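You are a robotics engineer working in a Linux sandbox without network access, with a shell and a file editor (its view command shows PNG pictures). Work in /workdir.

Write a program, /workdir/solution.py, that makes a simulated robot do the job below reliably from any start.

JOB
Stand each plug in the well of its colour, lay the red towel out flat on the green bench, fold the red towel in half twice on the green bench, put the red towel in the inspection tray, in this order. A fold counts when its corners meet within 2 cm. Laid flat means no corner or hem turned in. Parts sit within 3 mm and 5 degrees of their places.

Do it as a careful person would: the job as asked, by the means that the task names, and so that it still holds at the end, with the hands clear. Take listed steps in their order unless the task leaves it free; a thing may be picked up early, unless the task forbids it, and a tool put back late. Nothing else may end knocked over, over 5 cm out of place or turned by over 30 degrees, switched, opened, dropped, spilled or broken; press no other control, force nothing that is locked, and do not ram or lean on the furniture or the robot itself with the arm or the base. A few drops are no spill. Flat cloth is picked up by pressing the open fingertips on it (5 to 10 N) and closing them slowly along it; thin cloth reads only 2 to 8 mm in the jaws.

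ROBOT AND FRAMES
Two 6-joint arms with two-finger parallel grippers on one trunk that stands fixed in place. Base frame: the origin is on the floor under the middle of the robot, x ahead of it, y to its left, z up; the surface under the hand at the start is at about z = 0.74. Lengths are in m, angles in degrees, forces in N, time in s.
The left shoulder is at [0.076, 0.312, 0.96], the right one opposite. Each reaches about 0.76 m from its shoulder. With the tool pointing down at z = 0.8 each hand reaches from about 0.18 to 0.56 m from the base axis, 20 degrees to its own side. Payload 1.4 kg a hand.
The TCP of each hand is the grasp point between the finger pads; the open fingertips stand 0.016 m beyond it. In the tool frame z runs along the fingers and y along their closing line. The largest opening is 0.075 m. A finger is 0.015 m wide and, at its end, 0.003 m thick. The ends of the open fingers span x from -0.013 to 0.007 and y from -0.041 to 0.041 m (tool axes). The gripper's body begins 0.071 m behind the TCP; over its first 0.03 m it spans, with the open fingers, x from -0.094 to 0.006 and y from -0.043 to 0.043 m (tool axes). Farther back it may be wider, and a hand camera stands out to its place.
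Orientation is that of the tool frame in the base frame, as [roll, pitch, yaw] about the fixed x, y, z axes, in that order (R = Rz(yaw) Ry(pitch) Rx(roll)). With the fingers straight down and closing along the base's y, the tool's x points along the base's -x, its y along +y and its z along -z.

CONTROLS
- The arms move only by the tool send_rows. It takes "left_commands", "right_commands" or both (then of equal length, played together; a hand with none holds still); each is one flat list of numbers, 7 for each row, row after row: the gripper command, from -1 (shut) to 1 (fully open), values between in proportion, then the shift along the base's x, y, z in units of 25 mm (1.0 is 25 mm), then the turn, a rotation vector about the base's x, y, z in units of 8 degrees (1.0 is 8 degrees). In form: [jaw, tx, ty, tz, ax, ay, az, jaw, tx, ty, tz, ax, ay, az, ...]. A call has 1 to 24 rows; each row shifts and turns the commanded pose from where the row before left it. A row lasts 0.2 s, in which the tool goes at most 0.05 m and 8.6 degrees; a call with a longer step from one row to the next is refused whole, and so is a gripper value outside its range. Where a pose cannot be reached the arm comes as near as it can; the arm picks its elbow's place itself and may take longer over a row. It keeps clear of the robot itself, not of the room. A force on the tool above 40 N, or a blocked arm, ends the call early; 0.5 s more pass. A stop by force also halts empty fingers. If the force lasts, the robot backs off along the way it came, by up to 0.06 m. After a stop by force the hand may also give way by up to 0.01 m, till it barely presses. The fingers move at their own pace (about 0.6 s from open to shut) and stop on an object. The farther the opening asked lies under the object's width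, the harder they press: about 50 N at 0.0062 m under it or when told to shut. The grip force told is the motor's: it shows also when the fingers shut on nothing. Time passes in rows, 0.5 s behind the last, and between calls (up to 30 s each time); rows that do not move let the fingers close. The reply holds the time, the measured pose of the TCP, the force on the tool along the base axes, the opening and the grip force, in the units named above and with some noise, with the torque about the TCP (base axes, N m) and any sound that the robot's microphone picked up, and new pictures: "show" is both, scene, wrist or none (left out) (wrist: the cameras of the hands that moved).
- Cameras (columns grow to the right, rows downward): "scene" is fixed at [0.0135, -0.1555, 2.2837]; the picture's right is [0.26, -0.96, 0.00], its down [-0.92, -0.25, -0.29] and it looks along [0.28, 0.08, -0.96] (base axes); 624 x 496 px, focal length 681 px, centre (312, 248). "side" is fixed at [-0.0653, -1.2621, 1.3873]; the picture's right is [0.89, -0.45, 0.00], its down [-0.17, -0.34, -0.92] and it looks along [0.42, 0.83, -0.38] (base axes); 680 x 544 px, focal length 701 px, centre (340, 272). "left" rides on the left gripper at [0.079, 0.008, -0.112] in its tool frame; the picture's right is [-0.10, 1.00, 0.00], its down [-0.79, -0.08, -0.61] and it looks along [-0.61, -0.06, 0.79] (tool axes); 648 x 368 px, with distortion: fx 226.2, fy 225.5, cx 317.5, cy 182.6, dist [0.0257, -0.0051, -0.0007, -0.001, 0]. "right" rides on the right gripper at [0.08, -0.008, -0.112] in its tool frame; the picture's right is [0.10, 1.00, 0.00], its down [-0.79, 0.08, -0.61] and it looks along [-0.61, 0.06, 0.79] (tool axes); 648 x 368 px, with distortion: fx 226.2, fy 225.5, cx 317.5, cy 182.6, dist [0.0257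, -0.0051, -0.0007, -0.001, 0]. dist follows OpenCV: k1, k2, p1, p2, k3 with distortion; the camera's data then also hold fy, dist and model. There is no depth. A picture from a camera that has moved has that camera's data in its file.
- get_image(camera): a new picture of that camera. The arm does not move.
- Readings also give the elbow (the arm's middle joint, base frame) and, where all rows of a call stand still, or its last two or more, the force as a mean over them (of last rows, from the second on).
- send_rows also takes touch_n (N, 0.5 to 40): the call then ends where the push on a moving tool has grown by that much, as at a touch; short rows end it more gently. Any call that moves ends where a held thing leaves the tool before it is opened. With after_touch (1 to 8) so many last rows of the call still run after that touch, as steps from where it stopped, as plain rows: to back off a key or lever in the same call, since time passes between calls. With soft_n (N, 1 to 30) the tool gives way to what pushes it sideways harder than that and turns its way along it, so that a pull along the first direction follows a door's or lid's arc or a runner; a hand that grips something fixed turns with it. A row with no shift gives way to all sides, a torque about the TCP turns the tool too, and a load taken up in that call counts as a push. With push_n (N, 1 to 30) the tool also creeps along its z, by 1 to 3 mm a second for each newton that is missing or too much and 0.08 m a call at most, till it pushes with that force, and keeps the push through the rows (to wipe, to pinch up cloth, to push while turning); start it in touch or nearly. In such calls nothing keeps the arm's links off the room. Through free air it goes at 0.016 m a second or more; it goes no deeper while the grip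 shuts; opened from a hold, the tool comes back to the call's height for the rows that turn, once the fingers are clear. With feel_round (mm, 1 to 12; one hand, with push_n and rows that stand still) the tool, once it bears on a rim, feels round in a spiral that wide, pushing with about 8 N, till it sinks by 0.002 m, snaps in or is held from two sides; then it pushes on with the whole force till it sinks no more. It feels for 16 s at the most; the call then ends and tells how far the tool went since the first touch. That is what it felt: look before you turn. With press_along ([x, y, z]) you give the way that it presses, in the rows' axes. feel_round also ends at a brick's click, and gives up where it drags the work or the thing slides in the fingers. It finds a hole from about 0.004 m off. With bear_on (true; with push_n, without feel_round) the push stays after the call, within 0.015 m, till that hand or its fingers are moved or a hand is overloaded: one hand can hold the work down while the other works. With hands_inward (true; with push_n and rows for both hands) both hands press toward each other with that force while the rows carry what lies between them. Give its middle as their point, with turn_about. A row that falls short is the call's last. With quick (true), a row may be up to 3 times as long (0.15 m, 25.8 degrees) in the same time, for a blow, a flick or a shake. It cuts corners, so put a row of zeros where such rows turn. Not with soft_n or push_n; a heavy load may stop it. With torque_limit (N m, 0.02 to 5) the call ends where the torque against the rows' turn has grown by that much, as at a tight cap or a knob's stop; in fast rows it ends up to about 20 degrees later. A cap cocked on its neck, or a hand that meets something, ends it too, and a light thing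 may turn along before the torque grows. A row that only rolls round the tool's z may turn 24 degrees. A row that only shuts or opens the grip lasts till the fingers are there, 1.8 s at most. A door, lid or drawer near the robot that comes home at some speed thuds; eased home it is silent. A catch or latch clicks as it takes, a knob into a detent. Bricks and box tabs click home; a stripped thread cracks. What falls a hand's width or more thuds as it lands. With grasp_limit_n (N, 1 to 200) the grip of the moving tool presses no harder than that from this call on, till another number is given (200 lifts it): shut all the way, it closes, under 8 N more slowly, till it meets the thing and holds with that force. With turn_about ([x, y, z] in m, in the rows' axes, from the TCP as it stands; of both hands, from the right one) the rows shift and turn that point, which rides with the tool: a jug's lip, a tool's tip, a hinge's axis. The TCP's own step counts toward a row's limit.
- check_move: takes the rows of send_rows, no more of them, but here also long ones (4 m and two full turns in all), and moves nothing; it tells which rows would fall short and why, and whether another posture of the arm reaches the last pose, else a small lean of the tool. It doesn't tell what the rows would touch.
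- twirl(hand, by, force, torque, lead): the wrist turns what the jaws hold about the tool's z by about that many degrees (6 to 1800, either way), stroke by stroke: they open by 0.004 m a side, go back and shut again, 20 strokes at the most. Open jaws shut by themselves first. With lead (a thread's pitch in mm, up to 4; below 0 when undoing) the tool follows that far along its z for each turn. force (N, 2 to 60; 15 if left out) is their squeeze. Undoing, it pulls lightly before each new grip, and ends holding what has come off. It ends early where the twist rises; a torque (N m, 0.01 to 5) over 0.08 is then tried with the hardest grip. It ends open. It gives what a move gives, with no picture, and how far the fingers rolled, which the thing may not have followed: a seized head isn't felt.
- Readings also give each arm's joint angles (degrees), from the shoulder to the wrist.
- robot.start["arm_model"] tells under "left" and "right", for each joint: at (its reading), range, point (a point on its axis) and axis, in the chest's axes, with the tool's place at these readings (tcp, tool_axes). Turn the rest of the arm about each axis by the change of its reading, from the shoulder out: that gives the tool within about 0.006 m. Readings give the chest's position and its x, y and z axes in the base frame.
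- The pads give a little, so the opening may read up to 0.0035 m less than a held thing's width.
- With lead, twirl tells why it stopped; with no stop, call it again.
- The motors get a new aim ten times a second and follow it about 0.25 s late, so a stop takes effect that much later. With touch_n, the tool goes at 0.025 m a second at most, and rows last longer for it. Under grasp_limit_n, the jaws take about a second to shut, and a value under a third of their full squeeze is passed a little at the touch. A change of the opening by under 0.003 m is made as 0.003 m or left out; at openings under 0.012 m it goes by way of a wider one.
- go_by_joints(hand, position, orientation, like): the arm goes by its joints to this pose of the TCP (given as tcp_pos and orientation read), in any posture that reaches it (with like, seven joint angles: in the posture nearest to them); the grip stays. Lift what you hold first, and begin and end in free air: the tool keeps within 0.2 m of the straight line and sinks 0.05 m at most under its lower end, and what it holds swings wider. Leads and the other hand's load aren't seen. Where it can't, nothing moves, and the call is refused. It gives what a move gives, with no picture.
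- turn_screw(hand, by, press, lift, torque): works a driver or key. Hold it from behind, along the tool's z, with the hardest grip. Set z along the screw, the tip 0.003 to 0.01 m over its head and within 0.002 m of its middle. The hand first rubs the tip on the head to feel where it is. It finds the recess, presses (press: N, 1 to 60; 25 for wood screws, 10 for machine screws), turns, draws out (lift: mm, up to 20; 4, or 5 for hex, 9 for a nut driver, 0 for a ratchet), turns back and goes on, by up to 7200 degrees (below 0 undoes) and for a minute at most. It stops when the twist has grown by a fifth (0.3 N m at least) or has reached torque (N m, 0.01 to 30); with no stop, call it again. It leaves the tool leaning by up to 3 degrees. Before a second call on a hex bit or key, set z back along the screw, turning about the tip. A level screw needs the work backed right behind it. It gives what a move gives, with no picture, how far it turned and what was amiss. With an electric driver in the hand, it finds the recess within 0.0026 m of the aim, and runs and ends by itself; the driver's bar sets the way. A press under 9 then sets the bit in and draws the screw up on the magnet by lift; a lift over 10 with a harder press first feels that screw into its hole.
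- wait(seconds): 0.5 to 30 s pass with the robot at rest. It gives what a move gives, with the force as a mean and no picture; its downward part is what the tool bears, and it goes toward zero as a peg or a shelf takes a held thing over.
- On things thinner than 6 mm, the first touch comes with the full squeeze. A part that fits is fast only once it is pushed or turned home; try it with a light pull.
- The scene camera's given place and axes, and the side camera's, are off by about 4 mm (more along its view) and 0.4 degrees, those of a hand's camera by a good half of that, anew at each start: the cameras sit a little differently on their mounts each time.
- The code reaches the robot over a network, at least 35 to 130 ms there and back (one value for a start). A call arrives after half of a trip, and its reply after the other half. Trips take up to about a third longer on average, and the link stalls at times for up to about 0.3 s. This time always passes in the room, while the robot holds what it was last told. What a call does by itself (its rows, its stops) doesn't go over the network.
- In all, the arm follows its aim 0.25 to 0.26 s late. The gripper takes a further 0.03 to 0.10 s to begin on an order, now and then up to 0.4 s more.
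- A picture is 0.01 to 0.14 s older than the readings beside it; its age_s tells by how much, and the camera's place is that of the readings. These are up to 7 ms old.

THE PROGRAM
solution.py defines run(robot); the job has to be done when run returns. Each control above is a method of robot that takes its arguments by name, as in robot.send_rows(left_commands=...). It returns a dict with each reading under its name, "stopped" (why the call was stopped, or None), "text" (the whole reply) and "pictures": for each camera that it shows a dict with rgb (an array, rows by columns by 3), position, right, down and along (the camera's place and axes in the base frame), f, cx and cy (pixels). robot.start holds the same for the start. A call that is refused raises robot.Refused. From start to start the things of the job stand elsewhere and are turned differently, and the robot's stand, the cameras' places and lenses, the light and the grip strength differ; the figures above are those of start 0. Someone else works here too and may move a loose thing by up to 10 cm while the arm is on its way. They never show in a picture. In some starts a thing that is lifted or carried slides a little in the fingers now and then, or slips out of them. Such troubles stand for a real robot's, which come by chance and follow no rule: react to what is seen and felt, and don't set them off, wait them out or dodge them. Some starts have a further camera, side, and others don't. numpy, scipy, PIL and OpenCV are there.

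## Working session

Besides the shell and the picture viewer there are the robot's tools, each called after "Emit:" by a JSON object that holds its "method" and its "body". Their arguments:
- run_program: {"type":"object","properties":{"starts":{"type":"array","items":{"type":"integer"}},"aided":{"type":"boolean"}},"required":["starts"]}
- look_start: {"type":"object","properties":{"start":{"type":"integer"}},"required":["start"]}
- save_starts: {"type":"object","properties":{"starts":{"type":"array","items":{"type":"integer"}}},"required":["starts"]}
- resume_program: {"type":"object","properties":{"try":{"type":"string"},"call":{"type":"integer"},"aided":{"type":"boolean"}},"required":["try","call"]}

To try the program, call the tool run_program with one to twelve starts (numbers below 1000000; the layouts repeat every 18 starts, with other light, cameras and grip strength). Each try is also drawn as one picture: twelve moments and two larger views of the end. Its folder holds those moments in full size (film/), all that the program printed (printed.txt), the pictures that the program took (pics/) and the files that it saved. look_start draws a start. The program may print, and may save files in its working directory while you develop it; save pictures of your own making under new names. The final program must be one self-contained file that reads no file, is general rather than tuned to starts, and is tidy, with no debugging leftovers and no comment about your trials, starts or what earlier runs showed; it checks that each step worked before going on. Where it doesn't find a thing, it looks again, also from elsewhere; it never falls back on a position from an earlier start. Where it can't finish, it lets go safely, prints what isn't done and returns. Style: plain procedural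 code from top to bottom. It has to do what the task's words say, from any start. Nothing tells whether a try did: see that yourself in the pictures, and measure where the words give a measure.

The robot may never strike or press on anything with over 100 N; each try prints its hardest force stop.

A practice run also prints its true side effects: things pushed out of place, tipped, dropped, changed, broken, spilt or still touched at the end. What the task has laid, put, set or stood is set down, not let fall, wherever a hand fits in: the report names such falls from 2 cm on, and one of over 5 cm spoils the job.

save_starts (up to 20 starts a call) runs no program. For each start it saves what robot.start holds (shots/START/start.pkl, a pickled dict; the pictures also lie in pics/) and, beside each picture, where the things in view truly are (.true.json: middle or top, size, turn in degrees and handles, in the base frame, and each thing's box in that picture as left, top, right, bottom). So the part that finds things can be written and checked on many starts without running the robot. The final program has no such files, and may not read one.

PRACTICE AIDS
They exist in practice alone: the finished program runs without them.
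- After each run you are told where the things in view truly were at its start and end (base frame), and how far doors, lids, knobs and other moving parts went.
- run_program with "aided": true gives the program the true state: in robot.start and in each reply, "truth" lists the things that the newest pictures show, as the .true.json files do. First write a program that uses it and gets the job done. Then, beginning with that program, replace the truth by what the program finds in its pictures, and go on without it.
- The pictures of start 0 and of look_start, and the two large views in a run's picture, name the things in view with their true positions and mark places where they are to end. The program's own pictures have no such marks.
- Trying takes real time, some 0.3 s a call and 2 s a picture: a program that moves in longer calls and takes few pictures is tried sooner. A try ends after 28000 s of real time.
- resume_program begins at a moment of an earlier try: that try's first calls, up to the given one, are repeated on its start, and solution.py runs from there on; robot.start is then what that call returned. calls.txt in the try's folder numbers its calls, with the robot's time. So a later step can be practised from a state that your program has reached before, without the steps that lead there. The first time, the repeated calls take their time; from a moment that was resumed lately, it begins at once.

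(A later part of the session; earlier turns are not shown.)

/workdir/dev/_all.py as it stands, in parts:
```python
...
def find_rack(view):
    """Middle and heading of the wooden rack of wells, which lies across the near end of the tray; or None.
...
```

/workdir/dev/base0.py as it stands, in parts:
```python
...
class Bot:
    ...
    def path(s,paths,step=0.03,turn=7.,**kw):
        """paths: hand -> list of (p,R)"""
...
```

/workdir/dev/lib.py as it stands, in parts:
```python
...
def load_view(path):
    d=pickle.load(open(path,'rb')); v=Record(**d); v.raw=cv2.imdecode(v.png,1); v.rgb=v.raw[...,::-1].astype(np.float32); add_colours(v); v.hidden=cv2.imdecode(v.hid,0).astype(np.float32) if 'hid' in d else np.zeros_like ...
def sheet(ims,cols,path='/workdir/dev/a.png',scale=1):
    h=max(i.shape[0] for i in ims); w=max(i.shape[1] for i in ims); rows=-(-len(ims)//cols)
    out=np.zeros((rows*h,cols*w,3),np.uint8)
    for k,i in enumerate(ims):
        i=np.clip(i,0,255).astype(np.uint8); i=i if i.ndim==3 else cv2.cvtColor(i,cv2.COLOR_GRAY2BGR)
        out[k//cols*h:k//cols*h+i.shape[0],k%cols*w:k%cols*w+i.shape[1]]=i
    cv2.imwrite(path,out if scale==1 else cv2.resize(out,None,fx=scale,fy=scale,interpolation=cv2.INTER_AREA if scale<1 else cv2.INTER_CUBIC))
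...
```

```bash
cd /workdir && ls runs | grep -E "^(064|072)" | tr '\n' ' '; ls runs/*start45* ; cat runs/*start45/notes.txt | head -30; cat src/50_calibrate.py
```

```text
064_start22 064_start23 064_start24 064_start25 064_start26 064_start27 064_start29 064_start30 064_start31 064_start32 064_start35 064_start37 072_start54 072_start55 072_start56 072_start57 072_start58 072_start60 072_start61 072_start62 072_start64 072_start65 072_start68 072_start71 calls.txt
film
film.png
notes.txt
pics
printed.txt
solution.py
v
[0] VARIANT [{'opening': 0.03, 'shut': 0.0, 'squeeze': 25, 'least': 0.0012, 'inset': 0.014, 'shift': 0.002, 'slack': 0.002}, {'opening': 0.054, 'shut': 0.002, 'squeeze': 15, 'least': 0.003, 'inset': 0.015, 'shift': 0.001, 'slack': 0.004}, {'opening': 0.054, 'shut': 0.0, 'squeeze': 18, 'least': 0.006, 'inset': 0.016, 'along': True, 'short': 0.018, 'high': 0.09, 'low': 0.012, 'creep': 0.0, 'smooth': True, 'slack': 0.0}]


# ---------------------------------------------------------------- the hand cameras, which also calibrate the arms

def gripper_mask(view, place, axes, opening):
    mask = np.zeros(view.light.shape, np.uint8)
    body = np.array([[x, y, z] for x, z in ((0.008, -0.060), (-0.094, -0.060), (0.008, -0.13)) for y in (-0.048, 0.048)])
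    for corners in (finger_corners(opening, -1), finger_corners(opening, 1), body):
        pixels = np.clip(project(view, place + corners @ axes.T), -2000, 2000)
        cv2.fillConvexPoly(mask, cv2.convexHull(pixels.astype(np.int32)), 1)
    return mask > 0


def camera_slopes(job, hand, q):
    """How the camera's place and turn depend on the arm's errors."""
    errors = job.arms[hand].errors
    place, axes = camera_pose(job, hand, q, errors)
    moved = [camera_pose(job, hand, q, errors + 1e-4 * step) for step in np.eye(len(errors))]
    return np.stack([np.r_[p - place, rotation_vector(a @ axes.T)] for p, a in moved], 1) / 1e-4


def rough_turn(view, edge_sets, pivot):
    """The turn of the camera about the fingertips that best lays the model edges on those in the picture."""
    smooth = {edges.colour: cv2.GaussianBlur(getattr(view, edges.colour), (0, 0), 2) for edges in edge_sets}
    best = (-np.inf, None)
    for turn in itertools.product(np.arange(-9, 9.1, 1.5), np.arange(-9, 9.1, 1.5), (-3, -1, 1, 3)):
        turn = np.radians(turn)
        change = np.r_[np.cross(turn, view.place - pivot), turn]
        score = -200 * turn @ turn
        for edges in edge_sets:
            _, pixels, across = edge_pixels(nudged(view, change), edges)
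            if len(pixels):
                rise = np.diff(sample(smooth[edges.colour], np.stack([pixels - 5 * across, pixels + 5 * across], 1)))
                score += np.sum(np.maximum(rise[:, 0], 0) * (sample(view.hidden, pixels) < 0.5))
        best = max(best, (score, change), key=lambda entry: entry[0])
    return best[1]


def with_picture(job, camera):
    """The latest readings with a new picture."""
    return {**job.reply, "pictures": job.robot.get_image(camera=camera)["pictures"]}


def hand_view(job, hand, reply=None):
    """A picture from a hand's camera. The edges of the bench and the rack in it fix where that camera truly is,
    and improve the estimate of the arm's errors. view.tool is the true pose of the tool."""
    job.reply = reply or with_picture(job, hand)
    picture = job.reply["pictures"][hand]
    arm, q = job.arms[hand], read_joints(job, hand)
    view = add_colours(raw_view(picture))
    view.place, view.axes = camera_pose(job, hand, q, arm.errors)
    place, axes = true_pose(job, hand, q)
    view.gripper = gripper_mask(view, place, axes, job.reply[hand + "_grip_width"])
    view.hidden = (grown(view.gripper, 4) | arm_mask(job, view, other_hand(hand)) | stand_mask(job, view)).astype(np.float32)
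    edge_sets = [bench_edges()]
    if job.rack is not None:
        edge_sets += [rack_edges(job.rack)] + [well_edges(job.rack, [c]) for c in COLOURS if c not in job.seated]
    slopes = camera_slopes(job, hand, q)
    doubt = slopes @ arm.doubt @ slopes.T + np.diag([0.0012] * 3 + [0.004] * 3) ** 2
    unsure = np.trace(doubt[3:, 3:]) > 0.025 ** 2
    start = rough_turn(view, edge_sets[:2], place) if unsure else None
    change, left, view.agreeing = fit_edges(lambda change: nudged(view, change), lambda _: edge_sets, doubt,
                                            (12, 7, 4, 2.5) if unsure else (7, 4, 2.5), start)
    surprise = change @ np.linalg.solve(doubt, change)
    note("view", hand, "agree", view.agreeing, "surprise", round(surprise, 1), change[:3] * 1000, np.degrees(change[3:]))  #DEV
    if view.agreeing >= 15 and surprise < 40:
        gain = arm.doubt @ slopes.T @ np.linalg.inv(doubt)
        arm.errors = arm.errors + gain @ change
        arm.doubt = arm.doubt - gain @ (doubt - left) @ gain.T
        view = nudged(view, change)
    else:
        view.agreeing = 0
    axes = view.axes @ (rotation(arm.errors[15:18]) @ arm.mount_axes).T
    view.tool = view.place - axes @ (arm.mount_place + arm.errors[12:15]), axes
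    dev_view(job, hand, view, picture)  #DEV
    return view


def finger_tip(view, pixel):
    """The end of the dark finger near this pixel, or None if the background hides it."""
    offsets = np.stack(np.meshgrid(np.arange(-10, 10.1, 0.25), np.arange(-10, 16.1, 0.25)), -1)
    patch = sample(view.light, pixel + offsets)
    dark, bright = np.percentile(patch[-24:], 15), np.median(patch[:12])
    if bright < 1.6 * dark or patch[:12].min() < (dark + bright) / 2:
        return None
    finger = blobs(patch < (dark + bright) / 2)[0]
    top = np.argmax(finger.sum(1) >= 8)
    if not 8 < top < 72 or finger[top + 12].sum() > 36:
        return None
    return pixel + offsets[top:top + 6][finger[top:top + 6]].mean(0)


def fit_mount(job, hand, view):
    """Improve the estimate of the camera's mount by where it sees the fingertips. Returns how many it saw."""
    arm, seen = job.arms[hand], 0
    for side in (-1, 1):
        tip = np.array([0.0052, side * (job.reply[hand + "_grip_width"] / 2 + 0.002), TIP])

        def expected(errors):
            mounted = {"place": arm.mount_place + errors[12:15], "axes": rotation(errors[15:18]) @ arm.mount_axes}
            return project(Record(**{**vars(view), **mounted}), tip)

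        pixel = expected(arm.errors)
        found = finger_tip(view, pixel)
        if found is not None:
            slopes = np.stack([expected(arm.errors + 1e-4 * step) - pixel for step in np.eye(len(arm.errors))], 1) / 1e-4
            doubt = slopes @ arm.doubt @ slopes.T + 0.5 ** 2 * np.eye(2)
            note("  tip", hand, side, found - pixel)  #DEV
            if (found - pixel) @ np.linalg.solve(doubt, found - pixel) < 20:
                gain = arm.doubt @ slopes.T @ np.linalg.inv(doubt)
                arm.errors, arm.doubt = arm.errors + gain @ (found - pixel), arm.doubt - gain @ slopes @ arm.doubt
                seen += 1
    return seen


def fit_arm(job, hand, replies):
    """Fit an arm's errors to some pictures. The first fit can go astray, so each picture in turn is tried as the first.
    Returns how many pictures agree."""
    arm, fits = job.arms[hand], []
    usual = arm.errors, arm.doubt
    for first in range(len(replies)):
        (arm.errors, arm.doubt), agreeing = usual, []
        for reply in replies[first:] + replies[:first]:
            view = hand_view(job, hand, reply)
            fit_mount(job, hand, view)
            agreeing.append(view.agreeing)
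        fits.append(Record(total=sum(agreeing), good=np.sum(np.array(agreeing) > 35), errors=arm.errors, doubt=arm.doubt))
        note("calibrated", hand, agreeing, np.degrees(arm.errors[:9]), arm.errors[9:15] * 1000)  #DEV
        if fits[-1].good >= max(3, 0.7 * len(replies)):
            break
    best = max(fits, key=lambda fit: fit.total)
    arm.errors, arm.doubt, job.reply = best.errors, best.doubt, replies[-1]
    return best.good


def calibrate(job, hand):
    """Look at the bench from poses all over the arm's range, to learn its errors and its camera's mount."""
    base, replies = arm_base(job, hand), []
    for x, y, turn in ((-0.22, 0.15, 0), (-0.25, 0.36, 40), (-0.10, 0.36, -30), (-0.12, 0.0, 35), (-0.25, -0.10, -40),
                       (-0.22, -0.32, 10), (-0.10, -0.32, -35), (-0.30, 0.10, 70)):
        out, distance = heading([x, y] - base[:2]), length([x, y] - base[:2])
        place = at_height(base + direction(out) * np.clip(distance, 0.27, 0.52), 0.17)
        axes = tool_axes(out / 2 + np.radians(turn), np.radians(np.interp(distance, [0.3, 0.52], [5, 35])), out)
        q = motor_joints(job, hand, place, axes)
        if distance < 0.75 and slack(q) > 3 and room(job, hand, q) > 0.025:
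            swing(job, hand, q, rest=1)
            replies.append(with_picture(job, hand))
    if not replies or fit_arm(job, hand, replies) < 2:
        raise Trouble("the %s hand's camera could not be matched to the bench" % hand)


def find_leaflet(view):
    """The leaning leaflet at the back of the bench: the middle of its foot, its axes and half its width; or None."""
    points = map_points()
    taken = (top_view(view, view.bench) < 0.5) & (top_view(view, view.red) < 0.5) & (top_view(view, view.light) > 0)
    pale = top_view(view, view.light) > 1.15 * np.median(view.light[view.bench > 0.6])
    paper = taken & pale & np.all(np.abs(points[..., :2]) < BENCH_HALF - 0.01, -1) & (points[..., 0] > -0.08)
    parts = [part for part in blobs(grown(shrunk(grown(paper, 2), 5), 3)) if part.sum() * CELL ** 2 > 0.02]
    if not parts:
        return None
    columns = np.flatnonzero(parts[0].any(0))
    front = map_place(np.stack([parts[0].argmax(0)[columns], columns], 1))
    best = max(((np.abs(front @ direction(yaw)[:2] - offset) < 0.004).sum(), yaw, offset)
               for yaw in np.radians(np.arange(-30, 30.1, 1)) for offset in np.sort(front @ direction(yaw)[:2])[:40:8])
    _, yaw, offset = best
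    across = front[np.abs(front @ direction(yaw)[:2] - offset) < 0.006] @ direction(yaw + np.pi / 2)[:2]
    foot = offset * direction(yaw) + (across.min() + across.max()) / 2 * direction(yaw + np.pi / 2)
    return Record(foot=foot, axes=rotation(EZ * yaw) @ rotation(EY * np.radians(27)),
                  half=max(0.215, np.ptp(across) / 2))


def survey(job):
    """Find the bench, the tray and the leaflet, and calibrate both arms against them."""
    for attempt in range(4):
        if find_bench(job):
            break
        for hand in HANDS:
            park(job, hand, away=True)
    else:
        raise Trouble("the bench was not found")
    everywhere = map_points()[::25, ::25].reshape(-1, 3)
    everywhere = everywhere[np.all(np.abs(everywhere[:, :2]) < BENCH_HALF, 1)]
    for attempt in range(4):
        for hand in HANDS:
            park(job, hand, everywhere if attempt % 2 == 0 else None, away=attempt % 2 == 1)
        view = scene_view(job)
        job.rack, job.leaflet = find_rack(view), find_leaflet(view)
        if job.rack is not None:
            break
    else:
        raise Trouble("the tray was not found")
    note("rack", job.rack, "leaflet", job.leaflet and (job.leaflet.foot, job.leaflet.half))  #DEV
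    return view


def new_job(robot):
    return Record(robot=robot, reply=robot.start, origin=BENCH_Z * EZ, frame=np.eye(3), scene=None, rack=None,
                  leaflet=None, plugs={}, seated=set(), confirmed=set(), tries=dict.fromkeys(COLOURS, 0), misses=[],
                  towel_map=None, arms={hand: new_arm(robot.start, hand) for hand in HANDS})
```

```bash
cd /workdir && cat src/30_views.py
```

```text
# ---------------------------------------------------------------- pictures and the fixed things in them

def raw_view(picture):
    rgb = np.asarray(picture["rgb"], np.float32)
    return Record(rgb=rgb, place=np.array(picture["position"], float),
                  axes=np.stack([picture["right"], picture["down"], picture["along"]], 1).astype(float),
                  focal=np.array([picture["f"], picture.get("fy", picture["f"])]),
                  centre=np.array([picture["cx"], picture["cy"]]),
                  dist=np.array(picture.get("dist", np.zeros(5)), float))


def add_colours(view):
    """Take the colour cast out by the greys in the picture, and add maps of the colours that matter."""
    some = view.rgb[::4, ::4].reshape(-1, 3)
    some = some[(some.min(1) > 25) & (some.max(1) < 245)]
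    shares = some / some.mean(1, keepdims=True)
    cast = np.ones(3)
    for width in (0.14, 0.09, 0.06):
        grey = length(shares - cast) < width
        cast = np.median(shares[grey], 0) if grey.sum() > 50 else cast
    view.rgb = (view.rgb / cast).astype(np.float32)
    view.soft = cv2.GaussianBlur(view.rgb, (0, 0), 0.7)
    red, green, blue = np.moveaxis(view.soft, -1, 0)
    view.light = (red + green + blue) / 3
    total = 3 * view.light + 30
    view.bench = np.clip(np.minimum(green - red, 1.6 * (green - blue)) / total / 0.09, -0.3, 1.2)
    view.wood = np.clip(np.minimum(red - blue, 1.6 * (green - blue)) / total / 0.13, -0.3, 1.2)
    view.red = (red - green - np.abs(green - blue)) / total / 0.25
    view.shades = handle_shades(view)
    return view


def rectangle_edges(half, count):
    """Points on the sides of a rectangle about the origin, and the way inward at each."""
    points, inward = [], []
    for axis, sign in itertools.product((0, 1), (-1, 1)):
        n = max(4, int(count * half[1 - axis] / half.sum() / 2))
        side = np.zeros((n, 3))
        side[:, axis] = sign * half[axis]
        side[:, 1 - axis] = np.linspace(-0.94, 0.94, n) * half[1 - axis]
        points.append(side)
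        inward.append(np.tile(-sign * np.eye(3)[axis], (n, 1)))
    return np.vstack(points), np.vstack(inward)


def bench_edges():
    points, inward = rectangle_edges(BENCH_HALF, 260)
    return Record(points=points - BENCH_BEVEL * EZ, inward=inward, colour="bench")


def in_rack(rack, points):
    """From the frame of the wooden rack of wells (its middle and heading) to the bench frame."""
    return np.asarray(points, float) @ rotation(EZ * rack[2]).T + [rack[0], rack[1], 0.0]


def well_place(rack, colour):
    return in_rack(rack, WELLS_MIDDLE + (2.5 - COLOURS.index(colour)) * WELL_PITCH * EY)


def tray_height(job, points, margin=0.0):
    """How high the tray stands at these places, with its rim and its rack made wider by a margin."""
    local = ((at_height(points, 0.0) - at_height(job.rack, 0.0)) @ rotation(EZ * job.rack[2]))[..., :2]
    from_floor = np.abs(local - [TRAY_AHEAD, 0]).max(-1)
    high = (from_floor < TRAY_HALF + 0.008 + margin) | np.all(np.abs(local) < RACK_HALF + 0.008 + margin, -1)
    return np.where(from_floor < TRAY_HALF - margin, TRAY_FLOOR, high * RACK_TOP)


def rack_edges(rack):
    points, inward = rectangle_edges(RACK_HALF, 90)
    return Record(points=in_rack(rack, points + RACK_TOP * EZ), inward=inward @ rotation(EZ * rack[2]).T, colour="wood")


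def well_edges(rack, colours):
    ring = np.array([direction(angle) for angle in np.arange(16) * np.pi / 8])
    points = [well_place(rack, c) + ring * (FOOT_RADIUS[c] + 0.0003) + (RACK_TOP - 0.0015) * EZ for c in colours]
    return Record(points=np.reshape(points, (-1, 3)), inward=np.tile(ring, (len(colours), 1)), colour="well")


def edge_pixels(view, edges):
    """Which of the edge points are in view, their pixels, and the way inward in the picture."""
    pixels = project(view, edges.points)
    seen = in_picture(view, pixels, 3) & (unit(edges.points - view.place) @ view.axes[:, 2] > 0.45)
    along = project(view, edges.points + 0.001 * np.cross(edges.inward, EZ)) - pixels
    across = unit(along[:, ::-1] * [-1, 1])
    across *= np.sign(np.sum(across * (project(view, edges.points + 0.001 * edges.inward) - pixels), 1))[:, None]
    return np.flatnonzero(seen), pixels[seen], across[seen]


def find_edges(view, edges, span):
    """Search across each edge, span pixels either way. Returns the indices, pixels and normals of the finds."""
    index, pixels, across = edge_pixels(view, edges)
    if len(index) == 0:
        return index, pixels, across
    steps = np.arange(-span - 2, span + 2.1, 0.5)
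    lines = pixels[:, None] + steps[None, :, None] * across[:, None]
    if edges.colour == "well":
        light = sample(view.light, lines)
        rise = (light[:, 8:] - light[:, :-8]) / (light[:, 8:] + 10) * (sample(view.wood, lines)[:, 8:] > 0.5) * 1.5
    else:
        colour = sample(getattr(view, edges.colour), lines)
        rise = colour[:, 8:] - np.maximum(colour[:, :-8], 0)
    usable = in_picture(view, lines) & (sample(view.hidden, lines) < 0.5)
    rise = rise * (usable[:, 8:] & usable[:, :-8])
    best = np.argmax(rise - 0.1 * np.abs(steps[4:-4]) / max(span, 4), 1)
    rows = np.arange(len(best))
    found = rise[rows, best] > 0.4
    near = best[:, None] + np.arange(9)
    slope = length(np.gradient(sample(view.soft, lines), axis=1))[rows[:, None], near]
    weight = np.maximum(slope - 0.5 * slope.max(1, keepdims=True), 0) + 1e-9
    offset = (weight * steps[near]).sum(1) / weight.sum(1)
    return index[found], (pixels + offset[:, None] * across)[found], across[found]


def fit_edges(view_of, edges_of, doubt, spans, start=None):
    """Fit parameters (expected to be zero within the covariance doubt) so that model edges meet those in a picture.
    Returns them, their new covariance, and how many points agree."""
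    values = np.zeros(len(doubt)) if start is None else start
    whiten = np.linalg.cholesky(np.linalg.inv(doubt)).T
    for span in spans:
        finds = [find_edges(view_of(values), edges, span) if span < 6 or edges.colour != "well" else None
                 for edges in edges_of(values)]
        scale = max(0.6, span / 7)

        def misses(trial):
            view = view_of(trial)
            return np.concatenate([np.sum((project(view, edges.points[find[0]]) - find[1]) * find[2], 1)
                                   for edges, find in zip(edges_of(trial), finds) if find is not None])

        for _ in range(5):
            miss = misses(values)
            slopes = np.stack([(misses(values + 1e-5 * step) - miss) / 1e-5 for step in np.eye(len(values))], 1)
            weight = 1 / (1 + (miss / scale) ** 2) / (2 * scale)
            system = np.vstack([slopes * weight[:, None], whiten])
            values = values - np.linalg.lstsq(system, np.r_[miss * weight, whiten @ values], rcond=None)[0]
    return values, np.linalg.inv(system.T @ system), int(np.sum(np.abs(misses(values)) < 1.0))


def find_bench(job):
    """Set the bench frame from the scene camera, and correct that camera by the bench's known shape."""
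    view = add_colours(raw_view(job.robot.get_image(camera="scene")["pictures"]["scene"]))
    view.hidden = np.zeros_like(view.light)
    parts = blobs(grown(shrunk(view.bench > 0.5, 1), 1))
    if not parts:
        return False
    green = sum(part for part in parts if part.sum() > 0.02 * parts[0].sum()) > 0
    middle, short, long, yaw = bounding_rectangle(on_plane(view, np.argwhere(green)[:, ::-1], BENCH_Z))
    if max(abs(short - 2 * BENCH_HALF[0]), abs(long - 2 * BENCH_HALF[1])) > 0.08:
        return False
    yaw += np.pi * (direction(yaw)[:2] @ middle < 0)

    def from_bench(change):
        origin, frame = at_height(middle + change[:2], BENCH_Z), rotation(EZ * (yaw + change[2]))
        moved = nudged(view, change[3:])
        moved.place, moved.axes = (moved.place - origin) @ frame, frame.T @ moved.axes
        return moved

    doubt = np.diag(np.array([0.03, 0.03, 0.05, 0.004, 0.004, 0.012, 0.006, 0.006, 0.006]) ** 2)
    change, _, agreeing = fit_edges(from_bench, lambda _: [bench_edges()], doubt, (16, 8, 4, 2.5))
    job.origin, job.frame = at_height(middle + change[:2], BENCH_Z), rotation(EZ * (yaw + change[2]))
    job.scene = from_bench(change)
    return agreeing > 90


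def scene_view(job, reply=None):
    picture = (reply or job.robot.get_image(camera="scene"))["pictures"]["scene"]
    view = add_colours(raw_view(picture))
    view.place, view.axes = job.scene.place, job.scene.axes
    view.hidden = (arm_mask(job, view, "left") | arm_mask(job, view, "right") | stand_mask(job, view)).astype(np.float32)
    dev_view(job, "scene", view, picture)  #DEV
    return view


def rack_likeness(view, rack):
    """How well the view shows wood on the rack, neither wood nor bench in the tray, and bench round the two."""
    def mean(image, points):
        pixels = project(view, in_rack(rack, points))
        seen = sample(view.hidden, pixels) < 0.5
        return np.sum(np.clip(sample(image, pixels), 0, 1) * seen) / max(seen.sum(), 1)

    grid = np.stack(np.meshgrid(*[np.linspace(-0.9, 0.9, 12)] * 2), -1).reshape(-1, 2)
    ring = rectangle_edges(np.array([0.19, 0.145]), 60)[0] + (TRAY_AHEAD - RACK_HALF[0]) * EX
    return (mean(view.wood, at_height(grid * RACK_HALF, RACK_TOP)) + mean(view.bench, ring)
            - mean(np.maximum(view.wood, view.bench), at_height(grid * TRAY_HALF + [TRAY_AHEAD, 0], TRAY_FLOOR)))


def find_rack(view):
    """Middle and heading of the wooden rack of wells, which lies across the near end of the tray; or None.
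    A part of it may be hidden."""
    wood = top_view(view, view.wood, RACK_TOP) > 0.55
    wood &= np.all(np.abs(map_points()[..., :2]) < BENCH_HALF, -1)
    guesses = []
    for part in blobs(shrunk(grown(wood, 2), 2))[:4]:
        middle, *sides, yaw = bounding_rectangle(map_place(np.argwhere(part)))
        for quarter, flush in itertools.product(range(4), itertools.product((-1, 0, 1), repeat=2)):
            spare, turn = RACK_HALF - np.roll(sides, quarter) / 2, yaw + quarter * np.pi / 2
            if spare.min() > -0.012 and part.sum() * CELL ** 2 > 0.004:
                guesses.append(np.r_[middle + rotation(EZ * turn)[:2, :2] @ (flush * spare), turn])
    if not guesses:
        return None
    guess = max(guesses, key=lambda rack: rack_likeness(view, rack))
    change, _, agreeing = fit_edges(lambda _: view, lambda change: [rack_edges(guess + change)],
                                    np.diag([0.01, 0.01, 0.08]) ** 2, (5, 3, 2))
    return guess + change if agreeing > 28 and rack_likeness(view, guess + change) > 0.65 else None
```

```bash
cd /workdir && ls -d runs/*start45* runs/*start29* runs/*start30* runs/*start48* runs/*start9 runs/*start27*; for d in runs/*start45; do ls $d/v $d/pics; cat $d/printed.txt | head; done; cat dev/lib.py | head -60
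```

```text
runs/003_start9
runs/064_start27
runs/064_start29
runs/064_start30
runs/065_start45
runs/065_start48
runs/065_start45/pics:
000_left.json
000_left.png
000_right.json
000_right.png
000_scene.json
000_scene.png
000_side.json
000_side.png
001_scene.json
001_scene.png
003_scene.json
003_scene.png
007_scene.json
007_scene.png
008_scene.json
008_scene.png
009_scene.json
009_scene.png

runs/065_start45/v:
001_scene.pkl
002_scene.pkl
003_scene.pkl
004_scene.pkl
Stopped: the tray was not found
Not done: plugs in their wells; towel flattened, folded twice and in the tray
import glob, os
_src=''.join(open(f).read() for f in sorted(glob.glob('/workdir/src/*.py')))+open('/workdir/dev/devtools.py').read()
open('/workdir/dev/_all.py','w').write(_src)
from _all import *
import _all, json
np.set_printoptions(suppress=True,linewidth=200,precision=3)
def load_view(path):
    d=pickle.load(open(path,'rb')); v=Record(**d); v.raw=cv2.imdecode(v.png,1); v.rgb=v.raw[...,::-1].astype(np.float32); add_colours(v); v.hidden=cv2.imdecode(v.hid,0).astype(np.float32) if 'hid' in d else np.zeros_like(v.light); v.job=Record(rack=d.get('rack'),leaflet=d.get('leaflet') and Record(**d['leaflet']),frame=v.frame,origin=v.origin); return v
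def sheet(ims,cols,path='/workdir/dev/a.png',scale=1):
    h=max(i.shape[0] for i in ims); w=max(i.shape[1] for i in ims); rows=-(-len(ims)//cols)
    out=np.zeros((rows*h,cols*w,3),np.uint8)
    for k,i in enumerate(ims):
        i=np.clip(i,0,255).astype(np.uint8); i=i if i.ndim==3 else cv2.cvtColor(i,cv2.COLOR_GRAY2BGR)
        out[k//cols*h:k//cols*h+i.shape[0],k%cols*w:k%cols*w+i.shape[1]]=i
    cv2.imwrite(path,out if scale==1 else cv2.resize(out,None,fx=scale,fy=scale,interpolation=cv2.INTER_AREA if scale<1 else cv2.INTER_CUBIC))
def dots(im,uv,col=(255,0,255),r=1):
    for u in np.reshape(uv,(-1,2)):
        if np.all(np.abs(u)<5000): cv2.circle(im,(int(round(u[0])),int(round(u[1]))),r,col,-1)
class FakeRobot:
    def __init__(s,pics): s.pics=pics
    def get_image(s,camera): return {'pictures':s.pics}
```

```bash
cd /workdir && cat src/60_plugs.py src/62_plug_moves.py
```

```text
# ---------------------------------------------------------------- choosing how to hold a plug

def gripper_points(opening):
    """Points all over the fingers, the gripper's body and the camera, in the tool frame."""
    points = []
    for z in np.linspace(TIP, -0.064, 15):
        back, thick = np.interp(z, [-0.064, TIP], [-0.094, -0.010]), np.interp(z, [-0.064, TIP], [0.027, 0.003])
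        points += [[x, side * (opening / 2 + y), z] for x in np.linspace(back, 0.006, 2 + int(-back / 0.006))
                   for y in (0, thick) for side in (-1, 1)]
    points += [[x, y, z] for x in np.linspace(-0.094, 0.006, 9) for y in np.linspace(-0.048, 0.048, 9) for z in (-0.066, -0.10)]
    points += [[x, y, z] for x, z in ((0.066, -0.122), (0.080, -0.111), (0.094, -0.100), (0.102, -0.110), (0.110, -0.121))
               for y in (-0.024, -0.008, 0.008, 0.024)]
    return np.array(points)


def height_chart(job, margin, without=None):
    """Heights of the hard things on the map, each made wider by a margin."""
    points = map_points()
    chart = tray_height(job, points, margin)
    for colour, plug in job.plugs.items():
        if colour != without:
            for along, radius in ((0.005, FOOT_RADIUS[colour]), (FOOT_TOP, FOOT_RADIUS[colour]), (0.04, 0.008), (PLUG_TOP, 0.008)):
                middle = plug.foot + along * plug.up
                covered = length(points[..., :2] - middle[:2]) < radius + margin
                chart = np.maximum(chart, covered * (middle[2] + radius * length(plug.up[:2])))
    return chart.astype(np.float32)


def surroundings(job, without=None):
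    """Height charts of what the gripper must not touch, and of what it had better not: without one plug, or else
    without the towel."""
    towel = np.minimum(2.5 * CELL * ndimage.distance_transform_edt(job.towel_map) + 0.015, 0.07) * job.towel_map * bool(without)
    return Record(hard=height_chart(job, 0.003, without), points=gripper_points(PLUG_OPENING),
                  soft=np.maximum(height_chart(job, 0.012, without), towel).astype(np.float32))


def pose_cost(job, around, hand, place, axes):
    """How awkward it is to come straight down to this pose; infinite if it cannot be done."""
    low, high = (motor_joints(job, hand, place + rise * EZ, axes) for rise in (0.0, CARRY_RISE))
    spare = min(slack(low), slack(high))
    if spare < 2:
        return np.inf
    gap = min(room(job, hand, low, PLUG_OPENING), room(job, hand, high, PLUG_OPENING))
    points = place + around.points @ axes.T
    if gap < 0.004 or np.min(points[:, 2] - map_value(around.hard, points)) < 0.001:
        return np.inf
    brushed = np.maximum(map_value(around.soft, points) - points[:, 2], 0)
    return (3 * ramp(spare, 15, 2) + 3 * ramp(gap, 0.03, 0.004) + 12 * np.sqrt(brushed.sum())
            + abs(low[4]) + 0.3 * abs(low[5]))


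def grip_place(colour, foot, up, axes):
    """Where the TCP goes to hold a plug by its handle: a little way onto the pads, with the fingertips off the ground."""
    place = foot + GRIP_HEIGHT * up - 0.002 * unit(np.cross(axes[:, 1], up)) * np.sign(axes[:, 2] @ up - 1e-6)
    lowest = min(place[2] + axes[2] @ [x, 0, TIP] for x in (-0.010, 0.006))
    return place + max(foot[2] - FOOT_RADIUS[colour] * length(up[:2]) + 0.003 - lowest, 0) * EZ


def ways_to_hold(job, around, colour, foot, up, choices, yaws=range(0, 360, 15)):
    """For each choice of hand and of lean from the plug's axis, the best way to hold a plug in this pose."""
    tilt, holds = rotation(unit(np.cross(EZ, up)) * np.arccos(min(up[2], 1))), {}
    for (hand, lean), yaw in itertools.product(choices, yaws):
        axes = tilt @ tool_axes(heading(up) + np.radians(yaw), np.radians(lean))
        if abs(axes[2, 1]) < 0.2 and axes[2, 2] < 0:
            cost = pose_cost(job, around, hand, grip_place(colour, foot, up, axes), axes) + (np.arccos(min(-axes[2, 2], 1)) / 0.5) ** 2
            if cost < (holds[hand, lean].cost if (hand, lean) in holds else np.inf):
                holds[hand, lean] = Record(cost=cost, hand=hand, axes=axes, foot=foot, up=up)
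    return holds


def free_spots(job, around):
    """Places on the bench with room for a plug and the fingers, those near the wells first."""
    points = map_points()
    taken = (around.soft > 0) | np.any(np.abs(points[..., :2]) > BENCH_HALF - 0.02, -1) | (leaflet_distance(job, points) < 0.05)
    spots = points[::20, ::20][ndimage.distance_transform_edt(~taken)[::20, ::20] * CELL > 0.035]
    return spots[np.argsort(length(spots[:, :2] - job.rack[:2] - [0.10, 0.15]))]


def ways_to_seat(job, around, colour):
    seats = ways_to_hold(job, around, colour, well_place(job.rack, colour) + WELL_FLOOR * EZ, EZ, HOLDS)
    for (_, lean), seat in seats.items():
        seat.cost += (max(lean, 0) / 17) ** 3
    return seats


def plan_plug(job, colour):
    """How to take this plug and where to put it: in its well if one hold will do for both, else on the bench
    where another hold can take it on. None if there is no way."""
    around, plug = surroundings(job, colour), job.plugs[colour]
    takes, seats = ways_to_hold(job, around, colour, plug.foot, plug.up, HOLDS), ways_to_seat(job, around, colour)
    for take in takes.values():
        take.cost += 4 * sum(length(take.foot - missed.foot) < 0.02 and length(rotation_vector(take.axes.T @ missed.axes)) < 0.3
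                             for missed in job.misses)
    cheapest = lambda holds: sorted(holds, key=lambda way: holds[way].cost)[:4]
    plans = [Record(cost=takes[way].cost + seats[way].cost + 5 * (plug.up[2] < 1), take=takes[way], put=seats[way], last=True)
             for way in takes if way in seats]
    if takes and seats and all(plan.cost > RELAY_COST + takes[cheapest(takes)[0]].cost + 1 for plan in plans):
        for spot in free_spots(job, around)[:80:2]:
            there = ways_to_hold(job, around, colour, spot, EZ, {*cheapest(takes), *cheapest(seats)}, range(0, 360, 30))
            onward = min([there[way].cost + seats[way].cost for way in cheapest(seats) if way in there] + [np.inf])
            plans += [Record(cost=takes[way].cost + there[way].cost + onward + RELAY_COST, take=takes[way],
                             put=there[way], last=False) for way in cheapest(takes) if way in there and onward < np.inf]
    if seats and not plans and plug.up[2] < 0.7:
        plans = plans_to_turn(job, around, colour)
    return min(plans, key=lambda plan: plan.cost, default=None)


def plans_to_turn(job, around, colour):
    """Ways to lay a fallen plug down elsewhere, so that it can be stood up from there."""
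    plug, plans = job.plugs[colour], []
    takes = ways_to_hold(job, around, colour, plug.foot, plug.up, itertools.product(HANDS, (90, 75, 60, 110, -90, -70, -50, -110)))
    for spot, turn in itertools.product(free_spots(job, around)[:80:4], np.arange(8) * np.pi / 4):
        up = direction(turn)
        foot = spot + FOOT_RADIUS[colour] * EZ - 0.025 * up
        there = ways_to_hold(job, around, colour, foot, up, [*takes, *itertools.product(HANDS, (54, 60))], (0, 180))
        onward = min([there[way].cost for way in there if way[1] in (54, 60)] + [np.inf])
        plans += [Record(cost=takes[way].cost + there[way].cost + onward, take=takes[way], put=there[way], last=False)
                  for way in takes if way in there and onward < np.inf]
    return plans


# ---------------------------------------------------------------- finding the plugs

def loose_colours(job):
    return [colour for colour in COLOURS if colour not in job.seated]


def lost_colours(job):
    return [colour for colour in COLOURS if colour not in job.plugs]


def look_at_bench(job):
    """A picture from above with both arms out of the way; it renews what is known of the rack and the towel."""
    points = map_points()[::20, ::20].reshape(-1, 3)
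    for hand in 2 * HANDS:
        park(job, hand, points[np.all(np.abs(points[:, :2]) < BENCH_HALF, 1)])
    view = scene_view(job)
    rack = find_rack(view)
    if rack is not None and max(length(well_place(rack, c) - well_place(job.rack, c)) for c in COLOURS) > 0.003:
        job.rack = rack
        for colour in job.seated:
            job.plugs[colour].foot = well_place(rack, colour) + WELL_FLOOR * EZ
    red = blobs(grown(shrunk(top_view(view, view.red, 0.015) > 0.5, 2), 2))
    job.towel_map = red[0] if red else np.zeros(map_points().shape[:2], bool)
    return view


def viewpoints(job, target):
    """Poses from which a hand's camera sees a place from above, each from another side than those before."""
    options, sights = [], []
    for hand, turn, lean, back in itertools.product(HANDS, range(-135, 136, 45), (10, 30, 50), (0.14, 0.22)):
        out = heading(target - arm_base(job, hand))
        for toward in (out, out + np.radians(turn)):
            axes = tool_axes(out + np.radians(turn), np.radians(lean), toward)
            place = at_height(target, 0.04) - back * axes[:, 2]
            q = motor_joints(job, hand, place, axes)
            if slack(q) > 4 and room(job, hand, q) > 0.02:
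                sight = unit(target - place - axes @ job.arms[hand].mount_place)
                options.append(Record(hand=hand, place=place, axes=axes, q=q, sight=sight, cost=3 * back + 1.5 * sight[2]))
    while options:
        apart = lambda option: min([length(option.sight - sight) for sight in sights] + [0.7])
        best = min(options, key=lambda option: option.cost - 3 * apart(option)
                   + 0.1 * np.abs(option.q - read_joints(job, option.hand)).max())
        sights.append(best.sight)
        options = [option for option in options if apart(option) > 0.25]
        yield best


def note_plug(job, colour, fit):
    """Keep where a plug was found, and whether that is in its well."""
    if fit.up[2] > np.cos(np.radians(14)):
        fit.foot, fit.up = handle_middle(fit) - GRIP_HEIGHT * EZ, EZ
        ground = float(tray_height(job, fit.foot))
        fit.foot[2] = min([ground] + [WELL_FLOOR] * (ground == RACK_TOP), key=lambda floor: abs(floor - fit.foot[2]))
        if length(fit.foot - well_place(job.rack, colour) - WELL_FLOOR * EZ) < 0.005:
            job.seated.add(colour)
    job.plugs[colour] = fit


def inspect(job, target, count=3):
    """Look at a place from several sides for the plugs that are lost."""
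    views = []
    for point in itertools.islice(viewpoints(job, target), count):
        if not lost_colours(job):
            break
        travel(job, point.hand, point.place, point.axes, rest=1)
        views.append(hand_view(job, point.hand))
        for colour in lost_colours(job):
            fits = filter(None, (plug_in_two(job, (earlier, views[-1]), colour, target) for earlier in views[:-1]))
            fit = max(fits, key=lambda fit: fit.score, default=None)
            check_plug(job, colour, fit)  #DEV
            if fit and fit.score > 0.52 and all(length(handle_middle(fit) - handle_middle(other)) > 0.012
                                                for other in job.plugs.values()):
                note_plug(job, colour, fit)


def search_plugs(job, everywhere):
    """Look for the lost plugs where the scene camera shows their colours and round the towel; then, if so told, all over."""
    view = look_at_bench(job)
    leads = [fit.foot for lying in (False, True) for fit in plugs_in(job, view, lost_colours(job), lying).values()]
    if job.towel_map.any():
        leads.append(at_height(map_place(np.argwhere(job.towel_map).mean(0)), 0.0))
    if everywhere:
        leads += [at_height(job.rack, 0.0)] + [np.array([x, y, 0.0]) for x in (-0.25, 0.0) for y in (0.32, 0.0, -0.32)]
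    for i, lead in enumerate(leads):
        if all(length(lead - earlier) > 0.05 for earlier in leads[:i]):
            inspect(job, lead)


# ---------------------------------------------------------------- standing the plugs in their wells

def drift(job, hand, view):
    """How far the tool, as its camera finds it, is from where the arm's model has it."""
    return view.tool[0] - pose(job, hand)[0]


def settle(job, hand, place, axes):
    """Take out the last millimetres that friction leaves."""
    for _ in range(3):
        if length(pose(job, hand)[0] - place) < 0.0008:
            break
        move(job, {hand: [(place, axes)]}, rest=1)


def refit_plug(view, colour, plug):
    """Where a view shows a plug that is about where it was, or None. A flat sight says little about the distance."""
    middle = handle_middle(plug)
    fit = fit_plug([view], colour, [*middle, np.arccos(plug.up[2]), heading(plug.up)], [0.016, 0.016, 0, 0, 0.3 * (plug.up[2] < 1)])
    sight = unit(middle - view.place)
    away = unit(at_height(sight, 0.0))
    fit.foot = fit.foot - away * ((handle_middle(fit) - middle) @ away) * ramp(-sight[2], 0.6, 0.1)
    return fit if fit.score > 0.4 and length(handle_middle(fit) - middle) < 0.012 else None


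def take_plug(job, colour, hold):
    """Look at the plug closely, grip its handle and lift it. Returns its foot in the tool frame, or None."""
    hand, plug = hold.hand, job.plugs.pop(colour)
    job.arms[hand].opening = PLUG_OPENING
    travel(job, hand, grip_place(colour, plug.foot, plug.up, hold.axes) + 0.06 * EZ, hold.axes, rest=1)
    view = hand_view(job, hand)
    fit = refit_plug(view, colour, plug) or (plug if colour in job.confirmed else None)
    job.confirmed.discard(colour)
    check_plug(job, colour, fit)  #DEV
    if fit is None:
        return None
    foot, axes = fit.foot - drift(job, hand, view), rotation(EZ * (heading(fit.up) - heading(plug.up)) * (plug.up[2] < 1)) @ hold.axes
    place = grip_place(colour, foot, fit.up, axes)
    move(job, {hand: [(place + 0.032 * EZ, axes)]}, speed=0.08, rest=1)
    settle(job, hand, place + 0.032 * EZ, axes)
    if move(job, {hand: [(place, axes)]}, speed=0.04, rest=1, touch_n=TOUCH):
        settle(job, hand, place, axes)
    if pose(job, hand)[0][2] - place[2] < 0.008:
        set_jaws(job, hand, 0.0, rows=2)
    place, held = pose(job, hand)
    state(job, hand, "gripped")  #DEV
    width = job.reply[hand + "_grip_width"]
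    if not 0.009 < width < (0.016 if fit.up[2] < 1 else 0.019):
        set_jaws(job, hand, PLUG_OPENING)
        shift(job, hand, 0.07 * EZ)
        if fit.up[2] < 0.3 and abs(width + 0.001 - 2 * FOOT_RADIUS[colour]) < 0.002:
            # The jaws met the foot: the plug lies the other way round.
            job.plugs[colour] = Record(foot=at_height(fit.foot + PLUG_TOP * fit.up, fit.foot[2]), up=fit.up * [-1, -1, 1])
        return None
    job.arms[hand].least_width = 0.007
    shift(job, hand, CARRY_RISE * EZ, speed=0.10)
    return held.T @ (foot - place) * [1, 0, 1]


def carry_plug(job, hold, grip, foot):
    """Bring the held plug over a place, at the height that clears the other things."""
    travel(job, hold.hand, at_height(foot, CARRY_RISE) - hold.axes @ grip, hold.axes, height=0.08, rest=1)


def release_plug(job, hand):
    set_jaws(job, hand, PLUG_OPENING, rows=2)
    shift(job, hand, 0.06 * EZ, speed=0.08, rest=1)


def set_plug_down(job, colour, hold, grip):
    carry_plug(job, hold, grip, hold.foot)
    place = hold.foot - hold.axes @ grip
    move(job, {hold.hand: [(place + 0.02 * EZ, hold.axes)]}, speed=0.08, rest=1)
    move(job, {hold.hand: [(place - 0.008 * EZ, hold.axes)]}, speed=0.025, rest=1, touch_n=TOUCH)
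    state(job, hold.hand, "set down", pose(job, hold.hand)[0] - place)  #DEV
    release_plug(job, hold.hand)
    job.plugs[colour] = Record(foot=hold.foot, up=hold.up)


def well_in_view(job, view, colour):
    """The middle of a well's floor as this view shows it; None if the rack isn't where it was."""
    edges = lambda change: [rack_edges(job.rack + change), well_edges(job.rack + change, loose_colours(job))]
    change, _, agreeing = fit_edges(lambda _: view, edges, np.diag([0.002, 0.002, 0.012]) ** 2, (5, 3, 2))
    note("  rack", agreeing, change * 1000)  #DEV
    return well_place(job.rack + change, colour) + WELL_FLOOR * EZ if agreeing >= 18 else None


def insert_plug(job, colour, hold, grip):
    """Lower the held plug into its well and let go; if it won't go in, keep it and return False."""
    hand, axes, well, depth = hold.hand, hold.axes, hold.foot, RACK_TOP - WELL_FLOOR
    carry_plug(job, hold, grip, well)
    if well_in_view(job, hand_view(job, hand), colour) is None:
        return False
    for attempt in range(4):
        above = well - axes @ grip + (depth + 0.011) * EZ
        move(job, {hand: [(above, axes)]}, speed=0.08, rest=1)
        settle(job, hand, above, axes)
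        view = hand_view(job, hand)
        seen = well_in_view(job, view, colour)
        well = well if seen is None else seen
        tcp, held = view.tool
        fit = fit_foot(view, colour, tcp + held @ grip, EZ, np.array([0.0025, 0.001, 0.001 if attempt else 0.002]))
        check_held(job, hand, colour, view, grip, fit)  #DEV
        grip = held.T @ (fit.foot - tcp) if fit.score > 0.8 else grip
        place = well - held @ grip - drift(job, hand, view)
        settle(job, hand, at_height(place, above[2]), axes)
        move(job, {hand: [(place - 0.002 * EZ, axes)]}, speed=0.025, rest=1, touch_n=TOUCH)
        left = pose(job, hand)[0][2] - place[2]
        state(job, hand, "down", (pose(job, hand)[0] - place) * 1000)  #DEV
        if left > depth / 2 and attempt > 0:
            send(job, {hand: [[jaw(job, hand), 0, 0, 0, 0, 0, 0]] * 3}, push_n=8, feel_round=5, press_along=[0, 0, -1])
            state(job, hand, "felt", (pose(job, hand)[0] - place) * 1000, job.reply["text"][-200:])  #DEV
        if pose(job, hand)[0][2] - place[2] < depth / 2:
            release_plug(job, hand)
            return True
        grip = grip - held.T @ EZ * np.clip(left - depth, -0.002, 0.008)
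        shift(job, hand, 0.025 * EZ, speed=0.05)
    return False


def shows_seated(job, view, colour):
    well = well_place(job.rack, colour) + WELL_FLOOR * EZ
    fit = fit_plug([view], colour, [*well + GRIP_HEIGHT * EZ, 0, 0], [0.008, 0.008, 0, 0, 0])
    check_plug(job, colour, fit, well)  #DEV
    return fit.score > 0.33 and length(fit.foot - well) < 0.006


def move_plug(job, colour, plan):
    """Carry out a plan, and look for the plug again if it isn't where it should be."""
    hand, where = plan.take.hand, plan.take.foot
    try:
        grip = take_plug(job, colour, plan.take)
        job.tries[colour] += grip is None or plan.last
        if grip is None:
            job.misses.append(plan.take)
        elif not plan.last:
            set_plug_down(job, colour, plan.put, grip)
        elif insert_plug(job, colour, plan.put, grip):
            where = plan.put.foot
            if shows_seated(job, hand_view(job, hand), colour):
                note_plug(job, colour, Record(foot=where, up=EZ))
        else:
            set_plug_down(job, colour, plan.take, grip)
            look_at_bench(job)
    except (Slipped, Trouble) as trouble:
        print("Starting again with the %s plug:" % colour, trouble)
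        note("SLIPPED", colour, trouble)  #DEV
        where = at_height(pose(job, hand)[0], 0.0)
        if is_holding(job, hand):
            job.arms[hand].least_width = -1.0
            shift(job, hand, where + 0.03 * EZ - pose(job, hand)[0], speed=0.025, touch_n=TOUCH)
        release_plug(job, hand)
    if colour not in job.plugs:
        inspect(job, where)
        if colour in job.plugs and length(job.plugs[colour].foot - plan.take.foot) < 0.008:
            job.confirmed.add(colour)


def next_plug(job):
    """The colour of the plug that is easiest to take and a plan for it, or None."""
    def effort(colour):
        plug = job.plugs[colour]
        takes = ways_to_hold(job, surroundings(job, colour), colour, plug.foot, plug.up, HOLDS, range(0, 360, 45))
        return min([take.cost for take in takes.values()] + [30]) + 2 * job.tries[colour]

    for colour in sorted((colour for colour in loose_colours(job) if colour in job.plugs), key=effort):
        plan = plan_plug(job, colour)
        if plan is not None:
            note("PLAN", colour, plan.take.hand, plan.cost, plan.take.foot, plan.take.up, plan.put.foot, np.degrees(np.arcsin(-plan.take.axes[2, 0])))  #DEV
            return colour, plan
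    return None


def seat_plugs(job):
    view = look_at_bench(job)
    for colour, fit in plugs_in(job, view, lost_colours(job)).items():
        if fit.score > 0.6:
            note_plug(job, colour, fit)
    if lost_colours(job):
        search_plugs(job, everywhere=False)
    stuck = 0
    for _ in range(40):
        choice = next_plug(job)
        if choice is not None:
            move_plug(job, *choice)
        elif not loose_colours(job) or stuck == 3:
            break
        else:
            stuck += 1
            uncovered = move_towel_aside(job) if stuck > 1 else None
            if uncovered is not None:
                inspect(job, uncovered)
            search_plugs(job, everywhere=True)
```

```bash
cd /workdir && cat > dev/u1.py <<'E'
import sys; sys.path.insert(0,'/workdir/dev')
from lib import *
ims=[]
for f in sorted(glob.glob('runs/065_start45/v/*.pkl')):
    v=load_view(f); im=v.raw.copy(); im[v.hidden>0.5]//=2
    r=find_rack(v); print(f, r)
    ims.append(im)
ims.append(np.clip(v.wood,0,1)*255); ims.append(np.clip(v.bench,0,1)*255)
sheet(ims,3)
E
python3 dev/u1.py; grep -n -i -E "black|CHECK" runs/064_start29/notes.txt | cut -c1-200 | head -50
```

```text
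runs/065_start45/v/001_scene.pkl None
runs/065_start45/v/002_scene.pkl None
runs/065_start45/v/003_scene.pkl None
runs/065_start45/v/004_scene.pkl None
40:[35] CHECKPOINT cal call 35 clock 58.2
42:[40]   plug black None None (array([-0.101,  0.228,  0.028]), 0) None 
44:[43]   plug black 0.38 [-113.476 -614.326  -13.314] (array([-0.101,  0.228,  0.028]), 0) 94.0 
46:[45]   plug black 0.63 [ -96.741 -637.682  -17.706] (array([-0.101,  0.228,  0.028]), 0) 51.2524 
137:[261] CHECKPOINT plugs call 261 clock 512.5
139:[263] CHECKPOINT s263 call 263 clock 512.5
159:[322] CHECKPOINT s322 call 322 clock 624.5
172:[360] CHECKPOINT s360 call 360 clock 693.9
182:[383] CHECKPOINT s383 call 383 clock 727.8
196:[418] CHECKPOINT s418 call 418 clock 791.0
206:[438] CHECKPOINT s438 call 438 clock 821.4
220:[475] CHECKPOINT s475 call 475 clock 885.0
230:[495] CHECKPOINT s495 call 495 clock 916.1
256:[576] CHECKPOINT s576 call 576 clock 1072.7
271:[629] CHECKPOINT s629 call 629 clock 1180.5
296:[713] CHECKPOINT s713 call 713 clock 1334.9
306:[734] CHECKPOINT s734 call 734 clock 1367.8
320:[776] CHECKPOINT s776 call 776 clock 1448.7
330:[794] CHECKPOINT s794 call 794 clock 1476.8
```

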